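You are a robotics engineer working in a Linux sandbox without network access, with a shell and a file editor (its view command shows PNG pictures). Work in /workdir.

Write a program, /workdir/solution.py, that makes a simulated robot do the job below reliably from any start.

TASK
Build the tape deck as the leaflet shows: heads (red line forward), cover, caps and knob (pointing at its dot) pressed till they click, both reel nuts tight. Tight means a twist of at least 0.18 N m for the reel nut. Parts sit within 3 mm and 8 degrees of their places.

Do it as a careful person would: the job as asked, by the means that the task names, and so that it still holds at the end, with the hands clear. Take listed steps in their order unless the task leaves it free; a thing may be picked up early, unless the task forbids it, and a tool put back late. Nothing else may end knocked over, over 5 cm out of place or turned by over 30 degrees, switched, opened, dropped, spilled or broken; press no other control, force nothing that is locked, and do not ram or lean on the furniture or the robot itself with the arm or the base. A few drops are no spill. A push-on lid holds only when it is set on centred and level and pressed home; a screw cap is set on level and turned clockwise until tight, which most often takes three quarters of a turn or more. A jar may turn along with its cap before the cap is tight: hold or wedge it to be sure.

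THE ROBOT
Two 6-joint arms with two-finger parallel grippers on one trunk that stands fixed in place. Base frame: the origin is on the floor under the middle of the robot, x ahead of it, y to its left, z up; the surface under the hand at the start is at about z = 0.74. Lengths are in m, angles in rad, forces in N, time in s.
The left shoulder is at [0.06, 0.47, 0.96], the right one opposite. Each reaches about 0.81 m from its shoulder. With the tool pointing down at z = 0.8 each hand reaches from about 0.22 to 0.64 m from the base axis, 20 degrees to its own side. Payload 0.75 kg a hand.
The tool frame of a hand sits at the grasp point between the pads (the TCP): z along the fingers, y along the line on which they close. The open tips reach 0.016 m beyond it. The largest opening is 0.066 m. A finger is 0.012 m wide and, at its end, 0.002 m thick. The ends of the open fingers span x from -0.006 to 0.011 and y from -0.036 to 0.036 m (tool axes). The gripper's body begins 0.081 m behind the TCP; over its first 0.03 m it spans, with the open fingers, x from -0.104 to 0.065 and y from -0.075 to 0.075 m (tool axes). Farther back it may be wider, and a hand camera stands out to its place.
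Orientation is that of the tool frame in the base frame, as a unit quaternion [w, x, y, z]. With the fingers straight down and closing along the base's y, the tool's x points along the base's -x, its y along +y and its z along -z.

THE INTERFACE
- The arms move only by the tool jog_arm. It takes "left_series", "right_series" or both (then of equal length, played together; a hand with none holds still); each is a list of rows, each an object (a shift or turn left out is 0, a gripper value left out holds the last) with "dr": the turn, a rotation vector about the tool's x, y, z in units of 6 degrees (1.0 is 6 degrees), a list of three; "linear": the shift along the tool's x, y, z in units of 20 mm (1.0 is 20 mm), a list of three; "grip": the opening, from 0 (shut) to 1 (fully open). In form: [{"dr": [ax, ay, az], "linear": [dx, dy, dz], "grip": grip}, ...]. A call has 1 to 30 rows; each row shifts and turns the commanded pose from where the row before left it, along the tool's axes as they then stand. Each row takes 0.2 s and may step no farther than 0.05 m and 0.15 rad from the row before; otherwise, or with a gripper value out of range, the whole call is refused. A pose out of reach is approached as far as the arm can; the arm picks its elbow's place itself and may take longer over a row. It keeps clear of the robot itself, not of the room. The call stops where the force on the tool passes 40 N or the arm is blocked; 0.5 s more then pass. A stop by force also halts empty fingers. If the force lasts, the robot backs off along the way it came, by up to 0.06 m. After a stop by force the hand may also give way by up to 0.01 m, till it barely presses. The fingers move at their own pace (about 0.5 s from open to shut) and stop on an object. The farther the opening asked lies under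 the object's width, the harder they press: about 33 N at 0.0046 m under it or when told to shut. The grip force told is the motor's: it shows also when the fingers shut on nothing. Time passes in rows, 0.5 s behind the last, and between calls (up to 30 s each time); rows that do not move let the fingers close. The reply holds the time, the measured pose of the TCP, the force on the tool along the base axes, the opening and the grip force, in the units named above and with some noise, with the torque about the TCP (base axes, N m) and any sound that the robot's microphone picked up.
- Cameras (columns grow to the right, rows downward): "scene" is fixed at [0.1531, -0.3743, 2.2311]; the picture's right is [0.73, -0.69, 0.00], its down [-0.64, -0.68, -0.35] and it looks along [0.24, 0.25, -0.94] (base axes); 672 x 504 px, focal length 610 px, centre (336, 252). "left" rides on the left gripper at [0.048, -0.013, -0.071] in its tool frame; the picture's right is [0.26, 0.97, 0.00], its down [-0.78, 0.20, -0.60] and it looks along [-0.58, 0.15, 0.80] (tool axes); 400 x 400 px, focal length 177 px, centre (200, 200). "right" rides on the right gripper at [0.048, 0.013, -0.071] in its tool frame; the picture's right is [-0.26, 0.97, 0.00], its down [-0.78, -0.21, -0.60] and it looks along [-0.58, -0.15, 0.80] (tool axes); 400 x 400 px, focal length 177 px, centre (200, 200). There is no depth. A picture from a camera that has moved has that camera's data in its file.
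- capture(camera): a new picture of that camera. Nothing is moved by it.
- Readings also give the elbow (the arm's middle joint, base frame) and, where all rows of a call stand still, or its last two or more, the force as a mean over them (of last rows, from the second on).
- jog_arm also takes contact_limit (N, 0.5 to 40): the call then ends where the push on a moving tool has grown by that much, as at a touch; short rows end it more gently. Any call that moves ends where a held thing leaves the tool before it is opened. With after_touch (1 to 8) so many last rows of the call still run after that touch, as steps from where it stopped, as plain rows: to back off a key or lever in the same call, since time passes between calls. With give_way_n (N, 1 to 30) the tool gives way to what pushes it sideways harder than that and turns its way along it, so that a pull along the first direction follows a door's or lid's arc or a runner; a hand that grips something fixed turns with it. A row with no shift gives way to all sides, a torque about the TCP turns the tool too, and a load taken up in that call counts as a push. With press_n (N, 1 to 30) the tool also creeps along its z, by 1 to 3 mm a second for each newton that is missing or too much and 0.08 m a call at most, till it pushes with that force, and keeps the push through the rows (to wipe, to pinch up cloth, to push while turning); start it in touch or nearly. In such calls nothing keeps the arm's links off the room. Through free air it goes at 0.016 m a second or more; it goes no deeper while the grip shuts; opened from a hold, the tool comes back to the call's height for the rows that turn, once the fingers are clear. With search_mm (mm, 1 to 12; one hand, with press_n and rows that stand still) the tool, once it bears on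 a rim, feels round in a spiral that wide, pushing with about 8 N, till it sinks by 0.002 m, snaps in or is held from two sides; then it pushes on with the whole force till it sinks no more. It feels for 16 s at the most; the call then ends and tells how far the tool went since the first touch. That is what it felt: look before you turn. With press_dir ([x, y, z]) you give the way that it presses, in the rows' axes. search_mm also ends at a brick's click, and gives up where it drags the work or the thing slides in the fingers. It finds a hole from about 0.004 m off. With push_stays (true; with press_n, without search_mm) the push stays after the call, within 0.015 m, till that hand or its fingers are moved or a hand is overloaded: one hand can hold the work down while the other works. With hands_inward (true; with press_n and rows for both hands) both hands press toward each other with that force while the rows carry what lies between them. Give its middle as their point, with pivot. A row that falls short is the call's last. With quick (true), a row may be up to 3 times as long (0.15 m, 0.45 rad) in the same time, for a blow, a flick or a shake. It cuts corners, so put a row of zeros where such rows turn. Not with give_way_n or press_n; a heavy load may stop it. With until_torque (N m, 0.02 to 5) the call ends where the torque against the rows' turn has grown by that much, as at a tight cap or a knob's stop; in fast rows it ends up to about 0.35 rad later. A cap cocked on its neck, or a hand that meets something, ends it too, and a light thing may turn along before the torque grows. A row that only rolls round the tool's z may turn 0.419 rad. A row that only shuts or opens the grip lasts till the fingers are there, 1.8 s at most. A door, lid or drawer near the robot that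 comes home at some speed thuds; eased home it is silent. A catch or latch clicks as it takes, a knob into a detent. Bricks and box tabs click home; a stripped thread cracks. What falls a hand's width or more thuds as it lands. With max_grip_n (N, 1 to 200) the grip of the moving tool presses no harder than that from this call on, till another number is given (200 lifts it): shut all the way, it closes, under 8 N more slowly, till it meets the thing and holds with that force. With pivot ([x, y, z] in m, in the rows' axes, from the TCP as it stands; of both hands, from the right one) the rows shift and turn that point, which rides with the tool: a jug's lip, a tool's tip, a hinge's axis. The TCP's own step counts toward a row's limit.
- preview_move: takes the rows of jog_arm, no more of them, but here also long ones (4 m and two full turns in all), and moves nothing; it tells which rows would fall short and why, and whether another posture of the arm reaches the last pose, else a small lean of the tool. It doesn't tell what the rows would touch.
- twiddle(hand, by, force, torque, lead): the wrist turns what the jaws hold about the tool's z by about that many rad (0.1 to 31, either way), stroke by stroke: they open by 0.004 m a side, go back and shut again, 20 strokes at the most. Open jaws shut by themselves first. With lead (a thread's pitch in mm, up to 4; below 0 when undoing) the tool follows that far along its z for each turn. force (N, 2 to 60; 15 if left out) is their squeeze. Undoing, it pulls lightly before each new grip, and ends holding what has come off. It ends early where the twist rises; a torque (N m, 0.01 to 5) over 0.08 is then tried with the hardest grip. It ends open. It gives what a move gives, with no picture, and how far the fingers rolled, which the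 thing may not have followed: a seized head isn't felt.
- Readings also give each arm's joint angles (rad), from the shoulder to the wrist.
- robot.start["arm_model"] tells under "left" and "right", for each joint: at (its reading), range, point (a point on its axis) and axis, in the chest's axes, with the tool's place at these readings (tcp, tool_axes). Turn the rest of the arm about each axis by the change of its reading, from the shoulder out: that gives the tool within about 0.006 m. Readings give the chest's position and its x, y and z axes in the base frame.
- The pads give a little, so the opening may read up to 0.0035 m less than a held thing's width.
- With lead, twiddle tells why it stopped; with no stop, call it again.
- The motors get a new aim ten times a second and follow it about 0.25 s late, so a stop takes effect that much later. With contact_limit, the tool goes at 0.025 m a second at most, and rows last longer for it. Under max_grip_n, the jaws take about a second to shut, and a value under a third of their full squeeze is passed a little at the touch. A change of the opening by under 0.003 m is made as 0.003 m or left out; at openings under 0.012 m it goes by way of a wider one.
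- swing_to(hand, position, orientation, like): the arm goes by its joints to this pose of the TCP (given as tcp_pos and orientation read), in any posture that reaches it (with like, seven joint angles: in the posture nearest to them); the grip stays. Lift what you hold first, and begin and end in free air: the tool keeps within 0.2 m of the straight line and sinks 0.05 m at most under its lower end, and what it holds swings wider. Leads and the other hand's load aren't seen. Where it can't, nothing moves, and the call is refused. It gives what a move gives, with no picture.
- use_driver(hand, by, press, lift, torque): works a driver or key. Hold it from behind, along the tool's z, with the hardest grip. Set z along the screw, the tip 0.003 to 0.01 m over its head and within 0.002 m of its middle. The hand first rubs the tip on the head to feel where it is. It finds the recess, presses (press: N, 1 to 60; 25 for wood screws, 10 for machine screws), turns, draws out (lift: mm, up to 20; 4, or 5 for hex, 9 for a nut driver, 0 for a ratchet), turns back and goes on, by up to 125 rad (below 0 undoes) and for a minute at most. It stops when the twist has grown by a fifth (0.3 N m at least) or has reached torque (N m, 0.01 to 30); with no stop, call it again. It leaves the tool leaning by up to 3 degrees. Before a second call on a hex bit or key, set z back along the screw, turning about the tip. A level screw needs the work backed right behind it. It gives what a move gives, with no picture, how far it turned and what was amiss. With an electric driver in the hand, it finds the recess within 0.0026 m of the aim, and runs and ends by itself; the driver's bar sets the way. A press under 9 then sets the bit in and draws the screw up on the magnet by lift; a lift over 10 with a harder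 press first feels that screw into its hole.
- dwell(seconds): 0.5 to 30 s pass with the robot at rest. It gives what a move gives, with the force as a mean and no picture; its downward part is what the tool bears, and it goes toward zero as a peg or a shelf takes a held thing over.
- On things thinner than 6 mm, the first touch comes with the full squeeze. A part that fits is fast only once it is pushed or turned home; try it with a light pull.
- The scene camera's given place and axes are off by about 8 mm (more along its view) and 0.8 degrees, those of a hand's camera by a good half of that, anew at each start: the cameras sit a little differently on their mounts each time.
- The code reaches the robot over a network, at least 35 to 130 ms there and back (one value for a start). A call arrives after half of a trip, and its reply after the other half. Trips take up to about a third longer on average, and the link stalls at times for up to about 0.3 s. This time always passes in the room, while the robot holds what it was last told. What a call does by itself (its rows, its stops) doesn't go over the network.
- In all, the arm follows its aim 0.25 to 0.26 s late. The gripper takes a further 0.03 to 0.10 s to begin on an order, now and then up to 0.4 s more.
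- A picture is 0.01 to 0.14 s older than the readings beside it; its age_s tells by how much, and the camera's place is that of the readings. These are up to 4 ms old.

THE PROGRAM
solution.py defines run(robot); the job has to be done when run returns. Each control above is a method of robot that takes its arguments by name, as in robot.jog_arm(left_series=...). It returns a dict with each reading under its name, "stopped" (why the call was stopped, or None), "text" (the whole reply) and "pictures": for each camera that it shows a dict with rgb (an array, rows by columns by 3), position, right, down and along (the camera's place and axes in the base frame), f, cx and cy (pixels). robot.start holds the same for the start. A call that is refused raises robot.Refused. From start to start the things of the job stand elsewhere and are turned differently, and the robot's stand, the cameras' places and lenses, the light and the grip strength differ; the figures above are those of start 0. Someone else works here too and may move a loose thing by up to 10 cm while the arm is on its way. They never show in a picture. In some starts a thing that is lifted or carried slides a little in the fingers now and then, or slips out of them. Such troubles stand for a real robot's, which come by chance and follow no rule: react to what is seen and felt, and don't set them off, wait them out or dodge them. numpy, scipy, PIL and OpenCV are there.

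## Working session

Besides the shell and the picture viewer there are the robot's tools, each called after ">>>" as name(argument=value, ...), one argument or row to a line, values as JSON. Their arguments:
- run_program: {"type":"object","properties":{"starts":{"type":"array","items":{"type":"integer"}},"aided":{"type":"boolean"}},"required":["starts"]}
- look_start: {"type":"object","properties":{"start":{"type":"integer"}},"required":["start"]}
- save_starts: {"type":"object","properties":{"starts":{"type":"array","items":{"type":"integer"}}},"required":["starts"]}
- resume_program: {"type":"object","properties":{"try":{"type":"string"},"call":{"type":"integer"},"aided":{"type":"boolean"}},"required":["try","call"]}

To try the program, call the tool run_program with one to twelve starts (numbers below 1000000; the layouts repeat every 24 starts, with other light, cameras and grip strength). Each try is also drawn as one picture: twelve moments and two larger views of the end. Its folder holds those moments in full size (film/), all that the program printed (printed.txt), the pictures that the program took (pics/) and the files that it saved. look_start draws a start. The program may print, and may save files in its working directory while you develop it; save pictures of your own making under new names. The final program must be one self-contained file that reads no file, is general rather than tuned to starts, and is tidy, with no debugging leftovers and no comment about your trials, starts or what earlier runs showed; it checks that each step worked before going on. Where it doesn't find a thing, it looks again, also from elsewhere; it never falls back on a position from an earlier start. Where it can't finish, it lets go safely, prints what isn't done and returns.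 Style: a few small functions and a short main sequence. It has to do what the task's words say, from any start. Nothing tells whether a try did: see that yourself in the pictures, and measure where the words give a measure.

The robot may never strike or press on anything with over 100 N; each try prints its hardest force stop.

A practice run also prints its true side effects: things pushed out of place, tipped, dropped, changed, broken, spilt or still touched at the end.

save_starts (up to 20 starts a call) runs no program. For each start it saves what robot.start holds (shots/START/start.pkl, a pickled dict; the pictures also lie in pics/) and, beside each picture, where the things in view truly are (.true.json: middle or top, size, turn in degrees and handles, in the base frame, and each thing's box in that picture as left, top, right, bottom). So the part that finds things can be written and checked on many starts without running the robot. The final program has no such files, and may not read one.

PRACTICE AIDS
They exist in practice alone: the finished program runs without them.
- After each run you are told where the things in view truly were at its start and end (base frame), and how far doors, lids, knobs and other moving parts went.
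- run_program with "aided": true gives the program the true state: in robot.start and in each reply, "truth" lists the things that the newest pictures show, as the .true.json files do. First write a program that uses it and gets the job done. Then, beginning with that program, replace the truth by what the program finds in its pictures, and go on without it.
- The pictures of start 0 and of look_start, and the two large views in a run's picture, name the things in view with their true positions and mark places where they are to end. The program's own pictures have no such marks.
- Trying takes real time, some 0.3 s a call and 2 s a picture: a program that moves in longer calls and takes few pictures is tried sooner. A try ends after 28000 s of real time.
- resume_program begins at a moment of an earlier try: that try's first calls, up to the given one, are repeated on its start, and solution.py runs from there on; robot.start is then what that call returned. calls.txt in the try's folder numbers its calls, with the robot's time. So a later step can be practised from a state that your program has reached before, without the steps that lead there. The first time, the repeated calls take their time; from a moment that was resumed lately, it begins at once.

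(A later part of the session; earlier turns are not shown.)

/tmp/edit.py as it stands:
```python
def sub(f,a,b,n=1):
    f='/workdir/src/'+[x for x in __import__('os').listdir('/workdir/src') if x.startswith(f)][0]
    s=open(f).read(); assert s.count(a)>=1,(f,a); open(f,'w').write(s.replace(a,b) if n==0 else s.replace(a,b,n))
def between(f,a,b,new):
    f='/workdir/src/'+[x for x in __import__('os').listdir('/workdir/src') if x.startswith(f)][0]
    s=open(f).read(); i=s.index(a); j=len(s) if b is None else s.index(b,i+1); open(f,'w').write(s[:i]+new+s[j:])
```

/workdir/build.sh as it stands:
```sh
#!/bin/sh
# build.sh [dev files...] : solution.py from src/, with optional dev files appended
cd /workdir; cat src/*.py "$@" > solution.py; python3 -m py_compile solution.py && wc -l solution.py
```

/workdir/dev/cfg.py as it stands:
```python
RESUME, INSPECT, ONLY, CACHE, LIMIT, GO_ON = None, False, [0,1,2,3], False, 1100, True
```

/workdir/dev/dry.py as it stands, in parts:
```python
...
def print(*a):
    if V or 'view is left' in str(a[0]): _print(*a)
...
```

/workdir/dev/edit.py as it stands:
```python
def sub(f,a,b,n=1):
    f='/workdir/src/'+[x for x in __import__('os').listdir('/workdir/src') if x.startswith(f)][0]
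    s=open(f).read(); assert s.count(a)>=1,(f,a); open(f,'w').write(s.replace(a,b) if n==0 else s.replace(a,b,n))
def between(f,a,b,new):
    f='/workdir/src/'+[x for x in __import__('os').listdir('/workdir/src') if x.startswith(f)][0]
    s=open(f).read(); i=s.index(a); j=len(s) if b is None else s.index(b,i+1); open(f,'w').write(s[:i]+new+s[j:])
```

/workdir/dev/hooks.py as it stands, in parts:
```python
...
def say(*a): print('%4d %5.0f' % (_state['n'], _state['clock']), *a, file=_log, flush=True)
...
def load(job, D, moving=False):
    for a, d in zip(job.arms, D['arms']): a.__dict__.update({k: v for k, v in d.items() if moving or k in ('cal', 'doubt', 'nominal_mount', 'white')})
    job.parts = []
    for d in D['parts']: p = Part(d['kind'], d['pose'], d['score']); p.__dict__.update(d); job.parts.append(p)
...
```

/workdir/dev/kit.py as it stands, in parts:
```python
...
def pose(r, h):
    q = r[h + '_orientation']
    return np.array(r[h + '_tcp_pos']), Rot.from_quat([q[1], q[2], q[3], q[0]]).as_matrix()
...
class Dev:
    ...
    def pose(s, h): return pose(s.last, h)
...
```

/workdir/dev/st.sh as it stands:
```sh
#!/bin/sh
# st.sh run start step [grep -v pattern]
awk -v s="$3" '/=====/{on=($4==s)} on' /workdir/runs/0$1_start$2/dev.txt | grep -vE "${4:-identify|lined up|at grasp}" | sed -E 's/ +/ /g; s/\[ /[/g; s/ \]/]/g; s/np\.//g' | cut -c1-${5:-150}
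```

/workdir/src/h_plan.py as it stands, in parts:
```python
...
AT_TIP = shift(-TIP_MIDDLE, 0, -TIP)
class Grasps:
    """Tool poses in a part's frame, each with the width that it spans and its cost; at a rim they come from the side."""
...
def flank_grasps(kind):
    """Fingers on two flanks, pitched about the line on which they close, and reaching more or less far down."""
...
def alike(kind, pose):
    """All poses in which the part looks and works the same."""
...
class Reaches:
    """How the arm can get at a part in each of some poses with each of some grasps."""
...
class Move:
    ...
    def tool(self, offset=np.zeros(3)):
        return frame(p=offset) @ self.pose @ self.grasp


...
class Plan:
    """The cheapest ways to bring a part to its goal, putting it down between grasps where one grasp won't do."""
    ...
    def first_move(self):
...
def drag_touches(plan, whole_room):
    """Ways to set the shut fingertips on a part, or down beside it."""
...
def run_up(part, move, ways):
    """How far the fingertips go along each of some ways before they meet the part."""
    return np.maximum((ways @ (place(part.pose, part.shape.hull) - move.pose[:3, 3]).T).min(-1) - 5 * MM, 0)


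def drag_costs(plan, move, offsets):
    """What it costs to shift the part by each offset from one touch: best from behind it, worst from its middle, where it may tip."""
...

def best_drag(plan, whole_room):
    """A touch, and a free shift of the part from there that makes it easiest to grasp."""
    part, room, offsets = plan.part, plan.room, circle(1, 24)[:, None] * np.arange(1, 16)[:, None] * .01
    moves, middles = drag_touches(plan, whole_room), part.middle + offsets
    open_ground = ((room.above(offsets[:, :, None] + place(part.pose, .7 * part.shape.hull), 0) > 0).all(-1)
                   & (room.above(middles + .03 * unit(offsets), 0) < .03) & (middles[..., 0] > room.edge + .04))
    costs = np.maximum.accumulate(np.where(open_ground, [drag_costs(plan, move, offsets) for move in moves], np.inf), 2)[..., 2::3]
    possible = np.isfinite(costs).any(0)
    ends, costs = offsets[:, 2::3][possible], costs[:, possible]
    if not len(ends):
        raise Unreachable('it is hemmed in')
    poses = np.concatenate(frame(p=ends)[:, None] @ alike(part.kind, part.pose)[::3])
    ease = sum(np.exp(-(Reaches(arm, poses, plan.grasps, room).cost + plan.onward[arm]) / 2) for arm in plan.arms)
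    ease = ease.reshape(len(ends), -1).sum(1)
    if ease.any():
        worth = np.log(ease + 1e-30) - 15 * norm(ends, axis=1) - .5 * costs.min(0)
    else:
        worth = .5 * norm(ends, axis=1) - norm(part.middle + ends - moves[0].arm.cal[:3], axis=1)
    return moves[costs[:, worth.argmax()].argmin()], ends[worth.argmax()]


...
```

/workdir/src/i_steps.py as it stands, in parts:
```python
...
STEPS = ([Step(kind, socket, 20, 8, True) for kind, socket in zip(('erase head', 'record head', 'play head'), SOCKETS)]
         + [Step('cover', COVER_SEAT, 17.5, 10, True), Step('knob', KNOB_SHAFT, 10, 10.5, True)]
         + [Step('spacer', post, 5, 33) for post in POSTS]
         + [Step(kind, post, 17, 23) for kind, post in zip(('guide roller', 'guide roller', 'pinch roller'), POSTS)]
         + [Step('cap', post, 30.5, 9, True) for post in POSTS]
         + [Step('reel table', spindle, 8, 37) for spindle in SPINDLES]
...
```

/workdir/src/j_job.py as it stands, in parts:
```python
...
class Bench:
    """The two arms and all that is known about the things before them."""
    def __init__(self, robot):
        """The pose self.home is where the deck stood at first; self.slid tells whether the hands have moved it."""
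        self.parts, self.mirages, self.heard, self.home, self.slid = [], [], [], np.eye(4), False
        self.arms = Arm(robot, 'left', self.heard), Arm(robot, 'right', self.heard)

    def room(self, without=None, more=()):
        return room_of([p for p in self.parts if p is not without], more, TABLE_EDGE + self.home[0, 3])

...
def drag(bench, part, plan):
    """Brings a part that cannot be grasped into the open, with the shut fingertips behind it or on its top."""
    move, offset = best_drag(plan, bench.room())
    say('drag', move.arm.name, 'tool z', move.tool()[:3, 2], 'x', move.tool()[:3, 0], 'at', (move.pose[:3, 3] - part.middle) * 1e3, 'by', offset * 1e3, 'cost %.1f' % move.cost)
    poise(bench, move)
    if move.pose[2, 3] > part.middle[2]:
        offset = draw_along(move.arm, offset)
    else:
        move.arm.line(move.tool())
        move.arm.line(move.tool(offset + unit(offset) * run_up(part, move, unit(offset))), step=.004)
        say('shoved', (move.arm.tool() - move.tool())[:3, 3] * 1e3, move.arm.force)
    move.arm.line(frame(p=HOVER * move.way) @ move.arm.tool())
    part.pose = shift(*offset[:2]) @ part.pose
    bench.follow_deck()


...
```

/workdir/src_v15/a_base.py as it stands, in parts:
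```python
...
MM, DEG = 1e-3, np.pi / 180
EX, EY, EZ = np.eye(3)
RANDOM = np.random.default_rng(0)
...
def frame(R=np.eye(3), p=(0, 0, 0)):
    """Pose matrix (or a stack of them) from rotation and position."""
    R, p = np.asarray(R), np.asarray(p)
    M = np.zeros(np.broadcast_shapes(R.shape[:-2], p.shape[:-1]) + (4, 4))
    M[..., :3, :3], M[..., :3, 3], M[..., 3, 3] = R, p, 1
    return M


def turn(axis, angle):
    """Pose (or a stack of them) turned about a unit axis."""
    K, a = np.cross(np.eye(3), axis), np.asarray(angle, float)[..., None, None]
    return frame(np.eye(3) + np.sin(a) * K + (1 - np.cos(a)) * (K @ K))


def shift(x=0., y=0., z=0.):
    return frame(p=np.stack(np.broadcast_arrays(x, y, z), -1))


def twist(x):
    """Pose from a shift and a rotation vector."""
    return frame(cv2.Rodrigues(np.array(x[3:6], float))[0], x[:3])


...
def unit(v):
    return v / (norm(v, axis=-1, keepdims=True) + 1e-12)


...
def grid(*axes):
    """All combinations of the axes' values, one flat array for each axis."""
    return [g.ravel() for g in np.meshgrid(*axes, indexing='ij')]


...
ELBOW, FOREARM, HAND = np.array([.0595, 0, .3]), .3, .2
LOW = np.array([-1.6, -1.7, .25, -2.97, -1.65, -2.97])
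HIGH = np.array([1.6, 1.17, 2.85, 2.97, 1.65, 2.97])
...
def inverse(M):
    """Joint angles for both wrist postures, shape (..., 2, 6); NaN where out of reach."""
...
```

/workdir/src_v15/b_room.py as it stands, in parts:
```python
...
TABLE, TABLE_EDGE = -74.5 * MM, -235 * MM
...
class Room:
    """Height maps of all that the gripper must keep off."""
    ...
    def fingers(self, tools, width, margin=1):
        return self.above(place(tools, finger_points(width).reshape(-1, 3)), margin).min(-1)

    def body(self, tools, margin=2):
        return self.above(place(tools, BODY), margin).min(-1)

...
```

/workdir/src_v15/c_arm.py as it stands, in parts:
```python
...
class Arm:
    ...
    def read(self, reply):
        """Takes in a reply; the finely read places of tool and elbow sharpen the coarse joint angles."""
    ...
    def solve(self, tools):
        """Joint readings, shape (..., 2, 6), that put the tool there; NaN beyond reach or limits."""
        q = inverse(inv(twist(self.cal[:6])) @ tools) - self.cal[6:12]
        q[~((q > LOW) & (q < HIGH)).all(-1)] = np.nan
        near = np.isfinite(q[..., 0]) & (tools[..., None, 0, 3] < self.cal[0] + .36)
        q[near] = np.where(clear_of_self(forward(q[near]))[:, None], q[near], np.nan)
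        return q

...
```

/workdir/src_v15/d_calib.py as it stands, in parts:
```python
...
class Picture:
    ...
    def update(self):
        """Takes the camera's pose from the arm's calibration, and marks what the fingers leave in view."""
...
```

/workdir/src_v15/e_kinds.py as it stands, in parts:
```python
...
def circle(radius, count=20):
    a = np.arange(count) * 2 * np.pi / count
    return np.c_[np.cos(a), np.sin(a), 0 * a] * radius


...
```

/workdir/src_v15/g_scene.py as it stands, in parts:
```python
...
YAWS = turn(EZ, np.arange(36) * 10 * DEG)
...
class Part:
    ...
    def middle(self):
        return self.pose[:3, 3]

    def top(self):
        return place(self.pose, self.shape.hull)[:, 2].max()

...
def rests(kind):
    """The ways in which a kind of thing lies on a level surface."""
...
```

```bash
cd /workdir && head -c 2500 dev/o.py; cat > dev/t_hook.py <<'E'
exec(open('/workdir/dev/o.py').read())
import time
def bench_from(run,start,name='stock.pkl'):
    class R: start=None; Refused=Exception
    R.start=pickle.load(open('/workdir/shots/%d/start.pkl'%(start%24),'rb'))
    b=Bench(R); D=pickle.load(open(glob.glob('/workdir/runs/%03d_start%d/%s'%(run,start,name))[0],'rb'))
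    for a,d in zip(b.arms,D['arms']): a.__dict__.update(d)
    for d in D['parts']: p=Part(d['kind'],d['pose'],d['score']); p.__dict__.update(d); b.parts.append(p)
    return b
CASES=[(46,16,'erase head',(144,232),None),(46,16,'erase head',(97,225),2),(46,16,'erase head',(39,191),2),(42,134,'record head',(175,313),None),(44,155,'guide roller',(161,-239),None),(42,143,'guide roller',(172,-196),None),(42,140,'guide roller',(134,-211),None),(46,136,'erase head',(196,175),'m')]
for run,start,kind,xy,way in CASES:
    b=bench_from(run,start); xy=np.array(xy)*MM
    p=min([p for p in b.parts if p.kind==kind],key=lambda p:norm(p.middle[:2]-xy))
    if way==2: p.pose=shift(*xy,TABLE)@turn(EZ,1.1)@rests(kind)[2]
    else: p.pose[:2,3]=xy
    step=next(s for s in STEPS if s.kind==kind); t=time.time()
    plan=Plan(b.arms,p,step,b.room(p)); m=plan.first_move(); t1=time.time()
    try:
        move,off=best_drag(plan,b.room())
        print(start,kind,xy*1e3,'grasp %.1f'%m.cost,move.arm.name,'z',move.tool()[:3,2].round(2),'at',((move.pose[:3,3]-p.middle)*1e3).round(),'by',(off*1e3).round(),'runup %.0f'%(1e3*run_up(p,move,unit(off))),'cost %.1f'%move.cost,'t %.0f %.0f'%(t1-t,time.time()-t1),flush=True)
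    except Trouble as e: print(start,kind,xy*1e3,e)
E
python3 dev/t_hook.py
```

```text
import os,glob,json,pickle,time,sys,copy
from PIL import Image
for _f in sorted(glob.glob('/workdir/src/*.py')): exec(compile(open(_f).read(),_f,'exec'))
np.set_printoptions(precision=3, suppress=True, linewidth=220)
def say(*a): print(*a)
class FakeRobot:
    def __init__(s,n): s.start=pickle.load(open(f'/workdir/shots/{n%24}/start.pkl','rb'))
def loadrun(run,start=None,own=False):
    d=glob.glob(f'/workdir/runs/{run:03d}_start{"*" if start is None else start}')[0] if isinstance(run,int) else run
    D=pickle.load(open(d+'/dump.pkl','rb')); n=int(d.split('start')[-1].split('_')[0]); arms={}
    for k,v in D['arms'].items():
        a=arms[k]=Arm(FakeRobot(n),k,[]); a.cal,a.doubt,a.nominal_mount=v['cal'],v['doubt'],v['nominal_mount']
    pics=[]
    for i,p in enumerate(D['pics']):
        a=arms[p['arm']]; a.q,a.width=p['q'],p['width']; c=a.cal
        if own: a.cal=p['cal']
        P=Picture(a,dict(rgb=p['rgb'],f=p['f'],cx=200,cy=200)); P.tag=p['tag']; P.index=i; P.cal0=p['cal']; pics.append(P); a.cal=c
    return arms,pics,D
def truth(n): return json.load(open(glob.glob(f'/workdir/shots/{n%24}/pics/*scene*.true.json')[0]))['things']
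def montage(ims, cols, name='/tmp/m.png'):
    h = max(i.shape[0] for i in ims); w = max(i.shape[1] for i in ims)
    W = np.zeros((h * ((len(ims) + cols - 1) // cols), w * cols, 3), np.uint8)
    for k, i in enumerate(ims): W[k // cols * h:k // cols * h + i.shape[0], k % cols * w:k % cols * w + i.shape[1]] = i
    Image.fromarray(W).save(name)
def overlay(p,pts=(),k=1,text='',centre=None,rad=None,size=200,gamma=1):
    if centre is None: A=np.array([[k,0,(k-1)/2],[0,k,(k-1)/2.]]); n=int(400*k)
    else:
        Y=place(p.view,np.array(centre)); u=p.pixels(Y); k=size/2/(rad/norm(Y)*p.focal*(norm(Y)/Y[2])**1.5); n=size; A=np.array([[k,0,n/2-k*u[0]],[0,k,n/2-k*u[1]]])
    im=cv2.warpAffine(255*(p.rgb/255)**gamma,A,(n,n),flags=cv2.INTER_CUBIC).clip(0,255).astype(np.uint8)
    for X,c in zip(pts,[(255,0,255),(0,255,255),(0,255,0),(255,255,0)]*20):
        X=np.asarray(X)
        if not len(X): continue
        uv=X if X.shape[-1]==2 else p.project(X)
        for u in np.clip(uv@A[:,:2].T+A[:,2],-99,3000): cv2.circle(im,np.int32(u*16),11,c,-1,cv2.LINE_AA,4)
    cv2.putText(im,str(text),(3,13),0,.45,(255,255,0),1); return im

_loadrun=loadrun
def loadrun(run,start=None,own=False):
    arms,pics,D=_loadrun(run,start,own)
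    for p,d in zip(pics,D['pics']): p.truth=d.get('truth')
    for a in arms.values(): a.white=D['arms'][a.name16 erase head [144. 232.] grasp inf left z [ 0.43 -0.25 -0.87] at [ 3.  3. 10.] by [-26. -15.   0.] runup 0 cost 1.5 t 4 3
16 erase head [ 97. 225.] grasp inf left z [ 0.32 -0.38 -0.87] at [-3.  3. 18.] by [ 26. -15.   0.] runup 0 cost 0.3 t 4 4
16 erase head [ 39. 191.] grasp inf left z [ 0.25 -0.43 -0.87] at [ 0. -5. 18.] by [-15.  26.   0.] runup 0 cost 0.3 t 4 5
134 record head [175. 313.] grasp inf left z [ 0.13 -0.02 -0.99] at [ 0. -5. 10.] by [21. 21.  0.] runup 0 cost 0.2 t 3 6
155 guide roller [ 161. -239.] grasp inf right z [ 0.22  0.13 -0.97] at [6. 0. 7.] by [ 0. 30.  0.] runup 0 cost 3.0 t 1 3
143 guide roller [ 172. -196.] grasp 2.7 right z [ 0.38  0.32 -0.87] at [-6.  0.  7.] by [ 21. -21.   0.] runup 0 cost 1.0 t 0 3
140 guide roller [ 134. -211.] grasp inf right z [ 0.17  0.2  -0.97] at [-4.  4.  7.] by [30.  0.  0.] runup 0 cost 1.6 t 0 4
136 erase head [196. 175.] there is no way to get at it
```

```bash
cd /workdir && cat >> dev/t_hook.py <<'E'
    try: ms=drag_touches(plan,b.room())
    except Trouble: continue
    offsets = circle(1, 24)[:, None] * np.arange(1, 16)[:, None] * .01
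    hooks=[m for m in ms if m.pose[2,3]<p.middle[2]]; by={}
    for m in hooks:
        c=np.maximum.accumulate(drag_costs(plan,m,offsets),1)[:,2]; s=tuple(((m.pose[:2,3]-p.middle[:2])*1e3).round().astype(int).tolist())
        by[s]=min(by.get(s,(np.inf,np.inf)),(round(float(c.min()),1),round(float(m.cost),1)))
    print('   hooks',len(hooks),by)
E
python3 dev/t_hook.py
```

```text
16 erase head [144. 232.] grasp inf left z [ 0.43 -0.25 -0.87] at [ 3.  3. 10.] by [-26. -15.   0.] runup 0 cost 1.5 t 4 3
   hooks 494 {(-19, 19): (inf, 6.0), (-22, 13): (inf, 3.1), (-23, 6): (9.6, 5.5), (-24, 0): (10.2, 4.7), (-25, -7): (8.3, 3.3), (-23, -13): (7.1, 2.6), (-19, -19): (7.2, 2.8), (-13, -22): (10.1, 5.5), (-6, -22): (inf, 5.4), (0, -24): (inf, 7.6), (-33, 19): (inf, 3.1), (-35, 9): (inf, 1.6), (-36, 0): (inf, 1.3), (-37, -10): (inf, 0.9), (-34, -19): (5.8, 1.3), (-27, -27): (7.0, 2.5), (-19, -32): (8.0, 3.6), (-9, -34): (inf, 4.7)}
16 erase head [ 97. 225.] grasp inf left z [ 0.47 -0.17 -0.87] at [-3.  3. 18.] by [ 26. -15.   0.] runup 0 cost 0.3 t 4 4
   hooks 302 {(26, 7): (inf, 3.2), (23, 13): (inf, 4.3), (-7, 26): (inf, 2.3), (-23, -13): (inf, 3.1), (-18, -18): (inf, 2.2), (-12, -20): (4.5, 4.1), (-6, -24): (3.9, 3.6), (0, -26): (4.6, 4.6), (7, -26): (inf, 5.4), (38, 0): (inf, 1.8), (37, 10): (inf, 1.9), (33, 19): (inf, 3.1), (27, 27): (inf, 4.8), (-19, 33): (inf, 3.5), (-33, -19): (inf, 2.5), (-27, -27): (3.1, 2.8), (-18, -31): (2.7, 2.7), (-10, -36): (3.3, 3.3), (0, -38): (inf, 3.0), (10, -38): (inf, 3.2), (19, -33): (inf, 3.1), (26, -26): (inf, 3.2), (35, -9): (inf, 3.4)}
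16 erase head [ 39. 191.] grasp inf left z [ 0.13 -0.36 -0.92] at [ 0. -5. 18.] by [-15.  26.   0.] runup 0 cost 0.2 t 4 5
   hooks 805 {(26, 0): (5.6, 4.0), (26, 7): (2.8, 1.9), (23, 13): (inf, 2.9), (6, 24): (11.3, 5.3), (0, 26): (4.3, 2.3), (-7, 26): (0.3, 0.3), (-13, 23): (2.1, 0.3), (-18, 18): (2.3, 1.4), (-20, 11): (3.9, 3.2), (-23, 6): (2.0, 2.0), (-26, 0): (2.0, 2.0), (-26, -7): (2.5, 1.6), (38, 0): (2.7, 1.9), (37, 10): (1.7, 0.9), (33, 19): (inf, 3.1), (0, 38): (inf, 2.6), (-10, 38): (2.1, 0.3), (-19, 33): (1.2, 0.5), (-26, 26): (3.6, 1.6), (-30, 17): (1.1, 0.2), (-35, 9): (1.1, 0.2), (-38, 0): (1.1, 0.2), (-37, -10): (5.3, 5.3), (35, -9): (4.1, 4.1)}
134 record head [175. 313.] grasp inf left z [ 0.13 -0.02 -0.99] at [ 0. -5. 10.] by [21. 21.  0.] runup 0 cost 0.2 t 3 6
   hooks 1088 {(30, 0): (inf, 0.3), (29, 8): (inf, 0.3), (26, 15): (inf, 0.4), (21, 21): (inf, 0.4), (13, 23): (inf, 0.6), (7, 25): (inf, 0.4), (0, 25): (inf, 1.6), (-6, 23): (3.9, 3.9), (-13, 22): (inf, 7.8), (0, -25): (inf, 3.5), (6, -23): (inf, 1.6), (13, -22): (inf, 0.6), (19, -19): (inf, 0.2), (25, -14): (inf, 0.3), (29, -8): (inf, 0.3), (42, 0): (inf, 0.2), (41, 11): (inf, 0.1), (37, 21): (inf, 0.1), (29, 29): (inf, 0.1), (19, 34): (inf, 0.1), (10, 37): (inf, 0.1), (0, 37): (inf, 0.6), (-9, 35): (3.8, 3.8), (-19, 33): (inf, 7.4), (-10, -37): (inf, 2.7), (0, -37): (inf, 0.2), (9, -35): (inf, 0.3), (19, -33): (inf, 0.1), (27, -27): (inf, 0.1), (35, -20): (inf, 0.1), (41, -11): (inf, 0.1)}
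155 guide roller [ 161. -239.] grasp inf right z [ 0.22  0.13 -0.97] at [6. 0. 7.] by [ 0. 30.  0.] runup 0 cost 3.0 t 1 3
   hooks 278 {(25, 0): (inf, 4.4), (24, 6): (inf, 4.4), (18, 18): (inf, 3.4), (13, 22): (inf, 2.7), (6, 24): (inf, 2.2), (0, 25): (inf, 1.9), (-6, 24): (inf, 2.5), (-13, 22): (inf, 2.5), (37, 0): (inf, 1.4), (36, 10): (inf, 1.3), (32, 19): (inf, 1.4), (26, 26): (inf, 1.1), (19, 32): (inf, 0.9), (10, 36): (inf, 0.9), (0, 37): (inf, 0.7), (-10, 36): (inf, 1.7), (-19, 32): (inf, 1.3), (32, -19): (inf, 2.8), (36, -10): (inf, 1.2)}
143 guide roller [ 172. -196.] grasp 2.7 right z [ 0.38  0.32 -0.87] at [-6.  0.  7.] by [ 21. -21.   0.] runup 0 cost 1.0 t 0 4
   hooks 129 {(-22, 13): (inf, 3.8), (-24, 7): (inf, 3.3), (-25, 0): (inf, 3.2), (-24, -7): (inf, 3.8), (-22, -13): (inf, 2.3), (-18, -18): (inf, 2.7), (-13, -22): (inf, 4.4), (-7, -24): (inf, 4.5), (0, -25): (6.9, 2.7), (7, -24): (7.4, 2.4), (13, -22): (8.2, 3.2), (18, -18): (inf, 3.0), (22, -13): (inf, 3.8), (37, 0): (inf, 7.2), (36, 10): (inf, 4.4), (-36, 10): (inf, 2.2), (-37, 0): (inf, 3.0), (-36, -10): (inf, 1.3), (0, -37): (inf, 5.0), (10, -36): (6.2, 1.3), (19, -32): (inf, 1.5), (26, -26): (inf, 1.9), (32, -19): (inf, 2.4), (36, -10): (inf, 4.6)}
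140 guide roller [ 134. -211.] grasp inf right z [ 0.17  0.2  -0.97] at [-4.  4.  7.] by [30.  0.  0.] runup 0 cost 1.6 t 1 4
   hooks 271 {(25, 0): (inf, 0.8), (24, 6): (inf, 0.8), (22, 13): (inf, 2.0), (13, 22): (inf, 3.8), (6, 24): (inf, 3.2), (0, 25): (inf, 3.2), (-6, 24): (inf, 1.8), (-13, 22): (inf, 1.4), (-18, 18): (inf, 1.7), (-22, 13): (inf, 1.7), (22, -13): (inf, 1.9), (24, -6): (inf, 1.7), (37, 0): (inf, 0.7), (36, 10): (inf, 0.8), (32, 19): (inf, 1.1), (26, 26): (inf, 2.5), (19, 32): (inf, 3.1), (-26, 26): (inf, 0.5), (-32, 19): (inf, 0.6), (-36, 10): (inf, 1.7), (32, -19): (inf, 1.6), (36, -10): (inf, 1.0)}
136 erase head [196. 175.] there is no way to get at it
```

```bash
cd /workdir && awk '$1>=195 && $1<=212 || $1>=242 && $1<=256 || $1>=72 && $1<=88' runs/046_start16/jog.txt | grep -E "press|line|ease" | sed -E 's/ +/ /g; s/q \[[^]]*\]//; s/\| .*//' | cut -c1-200; dev/st.sh 46 16 0 "identify|lined up|at grasp|hauled|orient|inspected|deck|seek" 120 | grep -E "dragged|drag " | head -24
```

```text
78 158.1 l press 5 {'press_n': 3}  tip [152.68 231.86 -50.62] w 0.0 F [-4.0, 2.5, 5.3] T [0.05, 0.06, -0.01] G 25.2 
79 159.0 l ease_off 1 {'contact_limit': 0.5} stopped in row 1 (left hand): the force on the tool changed by as much as was asked; the commanded pose now lies on the row's line, as far along as the too
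80 161.1 l follow 8 {'press_n': 5}  tip [146.95 228.44 -50.48] w 0.0 F [4.5, -0.2, 4.6] T [0.04, -0.02, 0.03] G 24.8 
81 163.3 l follow 8 {'press_n': 5}  tip [109.1 197.1 -53.88] w 0.0 F [1.0, -0.1, 0.6] T [-0.04, -0.04, 0.05] G 24.8 
82 164.2 l ease_off 1 {'contact_limit': 0.5} stopped in row 1 (left hand): the force on the tool changed by as much as was asked; the commanded pose now lies on the row's line, as far along as the too
200 437.1 l press 5 {'press_n': 3}  tip [ 40.55 181.52 -43.38] w 0.0 F [-2.3, 2.2, 7.1] T [0.05, 0.03, 0.03] G 25.9 
201 438.0 l ease_off 1 {'contact_limit': 0.5} stopped in row 1 (left hand): the force on the tool changed by as much as was asked; the commanded pose now lies on the row's line, as far along as the to
202 440.1 l follow 8 {'press_n': 5}  tip [ 37.18 202.83 -48.08] w 0.0 F [2.4, -2.7, 3.5] T [-0.06, 0.01, 0.0] G 25.5 
203 442.5 l follow 9 {'press_n': 5}  tip [ 30.49 234.53 -67.79] w 0.0 F [2.2, -1.6, -1.3] T [0.01, 0.01, 0.02] G 25.2 
204 443.8 l ease_off 1 {'contact_limit': 0.5} stopped in row 1 (left hand): the force on the tool changed by as much as was asked; the commanded pose now lies on the row's line, as far along as the to
247 543.7 l press 5 {'press_n': 3}  tip [ 42.54 182.42 -43.08] w 0.0 F [-2.1, 0.9, 5.7] T [0.03, 0.06, -0.05] G 23.9 
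248 544.7 l ease_off 1 {'contact_limit': 0.5} stopped in row 1 (left hand): the force on the tool changed by as much as was asked; the commanded pose now lies on the row's line, as far along as the to
249 546.9 l follow 8 {'press_n': 5}  tip [ 31.52 203.74 -53.68] w 0.0 F [1.8, -2.4, 1.7] T [-0.02, 0.03, 0.0] G 23.8 
250 547.8 l ease_off 1 {'contact_limit': 0.5} stopped in row 1 (left hand): the force on the tool changed by as much as was asked; the commanded pose now lies on the row's line, as far along as the to
 73 137 drag left tool z [0.43 -0.25 -0.87] x [-0.75 0.43 -0.5] at [3.42 3.42 10.] by [-25.98 -15. 0.] cost 1.5
 80 161 dragged [-6.48 -2.68 -0.08] [4.5, -0.2, 4.6] [0.04, -0.02, 0.03]
 81 163 dragged [-44.34 -34.16 -3.57] [1.0, -0.1, 0.6] [-0.04, -0.04, 0.05]
 97 192 drag left tool z [0.47 -0.39 -0.79] x [-0.61 0.51 -0.61] at [3.42 -3.42 18.8] by [-21.21 21.21 0.] cost 1.3
 105 217 dragged [-14.42 13.19 -4.64] [3.6, -2.8, 5.0] [0.01, 0.04, 0.01]
 106 219 dragged [-25.76 29.34 -5.31] [2.9, -3.3, 5.6] [-0.1, -0.04, 0.0]
 122 252 drag left tool z [0.47 -0.17 -0.87] x [0.81 -0.3 0.5] at [-3.42 3.42 18.] by [25.98 -15. 0.] cost 0.3
 130 279 dragged [24.93 -12.93 -12.49] [-3.7, 5.0, 1.2] [-0.01, 0.01, 0.0]
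 146 311 drag left tool z [0.25 -0.43 -0.87] x [0.43 -0.75 0.5] at [-3.42 3.42 18.17] by [25.98 -15. 0.] cost 0.3
 153 329 dragged [23.3 -15.07 -8.78] [-4.4, 3.2, 0.4] [-0.03, 0.02, 0.01]
 169 358 drag left tool z [0.32 -0.38 -0.87] x [0.56 -0.66 0.5] at [4.84 0. 19.05] by [-51.96 -30. 0.] cost 0.3
 176 377 dragged [-7.63 -7.56 -0.12] [3.9, -0.1, 5.8] [0.02, 0.01, -0.05]
 177 379 dragged [-32.61 -22.76 -0.66] [4.4, -0.9, 5.3] [-0.02, 0.0, -0.01]
 178 382 dragged [-56.21 -36.07 -0.59] [4.1, -0.8, 5.9] [0.01, 0.03, 0.02]
 195 419 drag left tool z [0.13 -0.36 -0.92] x [0.32 -0.87 0.38] at [0. -4.84 18.] by [-15.53 57.96 0.] cost 0.2
 202 440 dragged [-2.87 21.36 -4.8] [2.4, -2.7, 3.5] [-0.06, 0.01, 0.0]
 203 442 dragged [-9.57 53.09 -24.43] [2.2, -1.6, -1.3] [0.01, 0.01, 0.02]
 242 526 drag left tool z [0.13 -0.36 -0.92] x [0.32 -0.87 0.38] at [0. -4.84 18.] by [-15. 25.98 0.] cost 0.2
 249 547 dragged [-10.52 21.26 -10.34] [1.8, -2.4, 1.7] [-0.02, 0.03, 0.0]
 266 581 drag left tool z [0.13 -0.36 -0.92] x [0.32 -0.87 0.38] at [0. -4.84 18.46] by [-15. 25.98 0.] cost 0.2
 273 603 dragged [-11.12 24.19 -15.3] [2.4, -1.4, 0.0] [0.02, 0.02, 0.01]
 290 638 drag left tool z [0.13 -0.36 -0.92] x [0.32 -0.87 0.38] at [0. -4.84 18.64] by [-30. 51.96 0.] cost 0.2
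 297 657 dragged [-11.87 20.03 -12.57] [2.2, -3.9, 1.9] [-0.03, 0.03, 0.02]
 314 693 drag left tool z [0.07 -0.38 -0.92] x [0.16 -0.91 0.38] at [0. -4.84 18.32] by [-15. 25.98 0.] cost 0.3
```

```bash
cd /workdir && cat > dev/t_hook2.py <<'E'
exec(open('/workdir/dev/t_hook.py').read().split('CASES=')[0])
b=bench_from(46,136); kind='erase head'
p=[p for p in b.parts if p.kind==kind][0]; p.pose[:2,3]=np.array([196,175])*MM
print('HAND',HAND,'reach',norm(ELBOW)+FOREARM,[ (a.name, norm((a.cal[:3]-p.middle)[:2])) for a in b.arms])
for name,room in (('real',b.room(p)),('empty',Room([]))):
  for arm in b.arms:
    pitch, roll = grid(np.arange(-67.5, 68, 7.5) * DEG, np.radians([-45,-30, -15, 0, 15, 30,45]))
    frames = shift(z=3 * MM) @ turn(EX, roll) @ turn(EY, np.pi + pitch) @ shift(x=4 * MM * np.sign(pitch)) @ AT_TIP
    r=Reaches(arm,frame(p=np.r_[p.middle[:2],p.top()])@YAWS,Grasps(frames,0.),room,True)
    ok=np.isfinite(r.cost).any(0); print(name,arm.name,'touch',[(round(a/DEG),round(c/DEG)) for a,c in zip(pitch[ok],roll[ok])])
    r=Reaches(arm,alike(kind,p.pose),flank_grasps(kind),room,True,p.shape.hull); print('   grasps',np.isfinite(r.cost).sum())
E
python3 dev/t_hook2.py; sed -n '/^def strain/,/^def /p' src/a_base.py
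```

```text
HAND 0.2 reach 0.6058435057345504 [('left', np.float64(0.7570170104521698)), ('right', np.float64(0.7813974248019183))]
real left touch []
   grasps 0
real right touch []
   grasps 0
empty left touch []
   grasps 0
empty right touch []
   grasps 0
def strain(q):
    """Cost of a posture: a stretched elbow, a straight wrist or a joint near its limit."""
    cost = (2 * ramp(q[..., 2], .8, .3) + 2 * ramp(abs(q[..., 4]), .35, .1)
            + ramp(np.minimum(q - LOW, HIGH - q).min(-1), .2, 0))
    return np.nan_to_num(cost, nan=np.inf)


def forward(q):
```

```bash
cd /workdir && cat > dev/t_hook3.py <<'E'
exec(open('/workdir/dev/t_hook.py').read().split('CASES=')[0])
b=bench_from(46,136); kind='erase head'
p=[p for p in b.parts if p.kind==kind][0]; p.pose[:2,3]=np.array([196,175])*MM
print(LOW,HIGH); room=b.room(p); empty=Room([])
arm=b.arms[0]; print(arm.cal)
out=np.arctan2(*(p.middle-arm.cal[:3])[1::-1])
for yaw in (0,np.pi):
  for pitch in np.arange(-70,71,5):
    if abs(pitch)<40: continue
    T=frame(p=np.r_[p.middle[:2],p.top()+3*MM])@turn(EZ,out+yaw)@turn(EY,np.pi+pitch*DEG)@shift(x=4*MM*np.sign(pitch))@AT_TIP
    if T[:3,2]@(p.middle-arm.cal[:3])*1<0.3: continue
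    q=inverse(inv(twist(arm.cal[:6]))@T)-arm.cal[6:12]
    print(round(yaw),pitch,'z',T[:3,2].round(2),'x',T[:3,0].round(2),'q',q[0].round(2),q[1,3:].round(2),np.isfinite(arm.solve(T)[:,0]),'body %.0f %.0f fingers %.0f'%(1e3*room.body(T),1e3*empty.body(T),1e3*empty.fingers(T,0)))
E
python3 dev/t_hook3.py
```

```text
[-1.6  -1.7   0.25 -2.97 -1.65 -2.97] [1.6  1.17 2.85 2.97 1.65 2.97]
[-0.412  0.626  0.145 -0.002  0.007  0.013  0.    -0.007 -0.006 -0.062  0.001 -0.029 -0.004 -0.    -0.005 -0.    -0.001  0.009]
0 -70 z [ 0.76 -0.56 -0.34] x [-0.27  0.2  -0.94] q [-0.65  1.24  0.9   3.2   0.21 -3.1 ] [ 0.06 -0.21  0.04] [False False] body -31 1 fingers 22
0 -65 z [ 0.73 -0.54 -0.42] x [-0.34  0.25 -0.91] q [-0.65  1.23  0.86  3.18  0.07 -3.08] [ 0.04 -0.07  0.06] [False False] body -23 11 fingers 22
0 -60 z [ 0.7  -0.52 -0.5 ] x [-0.4   0.3  -0.87] q [-0.65  1.23  0.79  0.09  0.08  0.01] [-3.05 -0.08  3.15] [False False] body -15 21 fingers 22
0 -55 z [ 0.66 -0.49 -0.57] x [-0.46  0.34 -0.82] q [-0.65  1.25  0.68  0.07  0.25  0.02] [-3.07 -0.25  3.16] [False False] body -8 30 fingers 22
0 -50 z [ 0.62 -0.46 -0.64] x [-0.52  0.38 -0.77] q [-0.65  1.32  0.51  0.07  0.45  0.03] [-3.07 -0.46  3.17] [False False] body -1 40 fingers 22
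0 -45 z [ 0.57 -0.42 -0.71] x [-0.57  0.42 -0.71] q [-0.65   nan   nan   nan   nan   nan] [nan nan nan] [False False] body 5 50 fingers 22
0 -40 z [ 0.52 -0.38 -0.77] x [-0.62  0.46 -0.64] q [-0.65   nan   nan   nan   nan   nan] [nan nan nan] [False False] body 12 59 fingers 22
3 40 z [ 0.52 -0.38 -0.77] x [ 0.62 -0.46  0.64] q [-0.65   nan   nan   nan   nan   nan] [nan nan nan] [False False] body -5 43 fingers 22
3 45 z [ 0.57 -0.42 -0.71] x [ 0.57 -0.42  0.71] q [-0.65   nan   nan   nan   nan   nan] [nan nan nan] [False False] body -3 30 fingers 22
3 50 z [ 0.62 -0.46 -0.64] x [ 0.52 -0.38  0.77] q [-0.65  1.29  0.57  0.07  0.41  3.17] [-3.07 -0.41  0.03] [False False] body -6 16 fingers 22
3 55 z [ 0.66 -0.49 -0.57] x [ 0.46 -0.34  0.82] q [-0.65  1.24  0.72  0.08  0.22  3.16] [-3.07 -0.23  0.02] [False False] body -13 3 fingers 22
3 60 z [ 0.7  -0.52 -0.5 ] x [ 0.4  -0.3   0.87] q [-0.65  1.23  0.81  0.1   0.06  3.14] [-3.04 -0.06 -0.  ] [False False] body -31 -11 fingers 22
3 65 z [ 0.73 -0.54 -0.42] x [ 0.34 -0.25  0.91] q [-0.65  1.23  0.88  3.19  0.09  0.05] [ 0.04 -0.09 -3.09] [False False] body -44 -24 fingers 22
3 70 z [ 0.76 -0.56 -0.34] x [ 0.27 -0.2   0.94] q [-0.65  1.24  0.91  3.2   0.23  0.04] [ 0.06 -0.23 -3.1 ] [False False] body -57 -39 fingers 21
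```

```bash
cd /workdir && python3 - <<'E'
exec(open('/workdir/dev/edit.py').read())
sub('h_', '''def best_drag(plan, whole_room):
    """A touch, and a free shift of the part from there that makes it easiest to grasp."""''', '''def best_drag(plan, whole_room, whim):
    """A touch, and a free shift of the part from there that makes it easiest to grasp; with whim, chance has a say."""''')
sub('h_', '''    return moves[costs[:, worth.argmax()].argmin()], ends[worth.argmax()]''', '''    best = np.argmax(worth + whim * RANDOM.random(len(ends)))
    return moves[np.argmin(costs[:, best] + whim * RANDOM.random(len(moves)))], ends[best]''')
sub('j_', '''    move, offset = best_drag(plan, bench.room())
''', '''    in_vain = sum(norm(spot - part.middle) < .015 for spot in bench.dragged)
    move, offset = best_drag(plan, bench.room(), 3 * in_vain)
    bench.dragged.append(part.middle.copy())
''')
sub('j_', '''        self.parts, self.mirages, self.heard, self.home, self.slid = [], [], [], np.eye(4), False
''', '''        self.parts, self.mirages, self.dragged, self.heard = [], [], [], []
        self.home, self.slid = np.eye(4), False
''')
E
sed -i 's/best_drag(plan,b.room())/best_drag(plan,b.room(),0)/' dev/t_hook.py
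cat > dev/exp12.py <<'E'
_drag_costs = drag_costs
def drag_costs(plan, move, offsets):
    return _drag_costs(plan, move, offsets) + (60 if move.pose[2, 3] > plan.part.middle[2] and _state.get('force') else 0)
_carry = carry
def carry(bench, part, step, whim, finish=True):
    done = _state.setdefault('forced', set())
    if id(step) not in done and FORCE:
        done.add(id(step)); _state['force'] = True
        try: return drag(bench, part, Plan(bench.arms, part, step, bench.room(part), whim, finish)) if False else _forced(bench, part, step)
        finally: _state['force'] = False
    return _carry(bench, part, step, whim, finish)
def _forced(bench, part, step):
    plan = Plan(bench.arms, part, step, bench.room(part), 0, True); plan.first_move(); drag(bench, part, plan)
E
echo "RESUME, INSPECT, ONLY, CACHE, LIMIT, GO_ON, FORCE = None, False, [0,1,2,3,4,5,8], False, 1100, True, True" > dev/cfg.py && ./build.sh dev/hooks.py dev/cfg.py dev/exp12.py dev/exp8.py
```

```text
2323 solution.py
```

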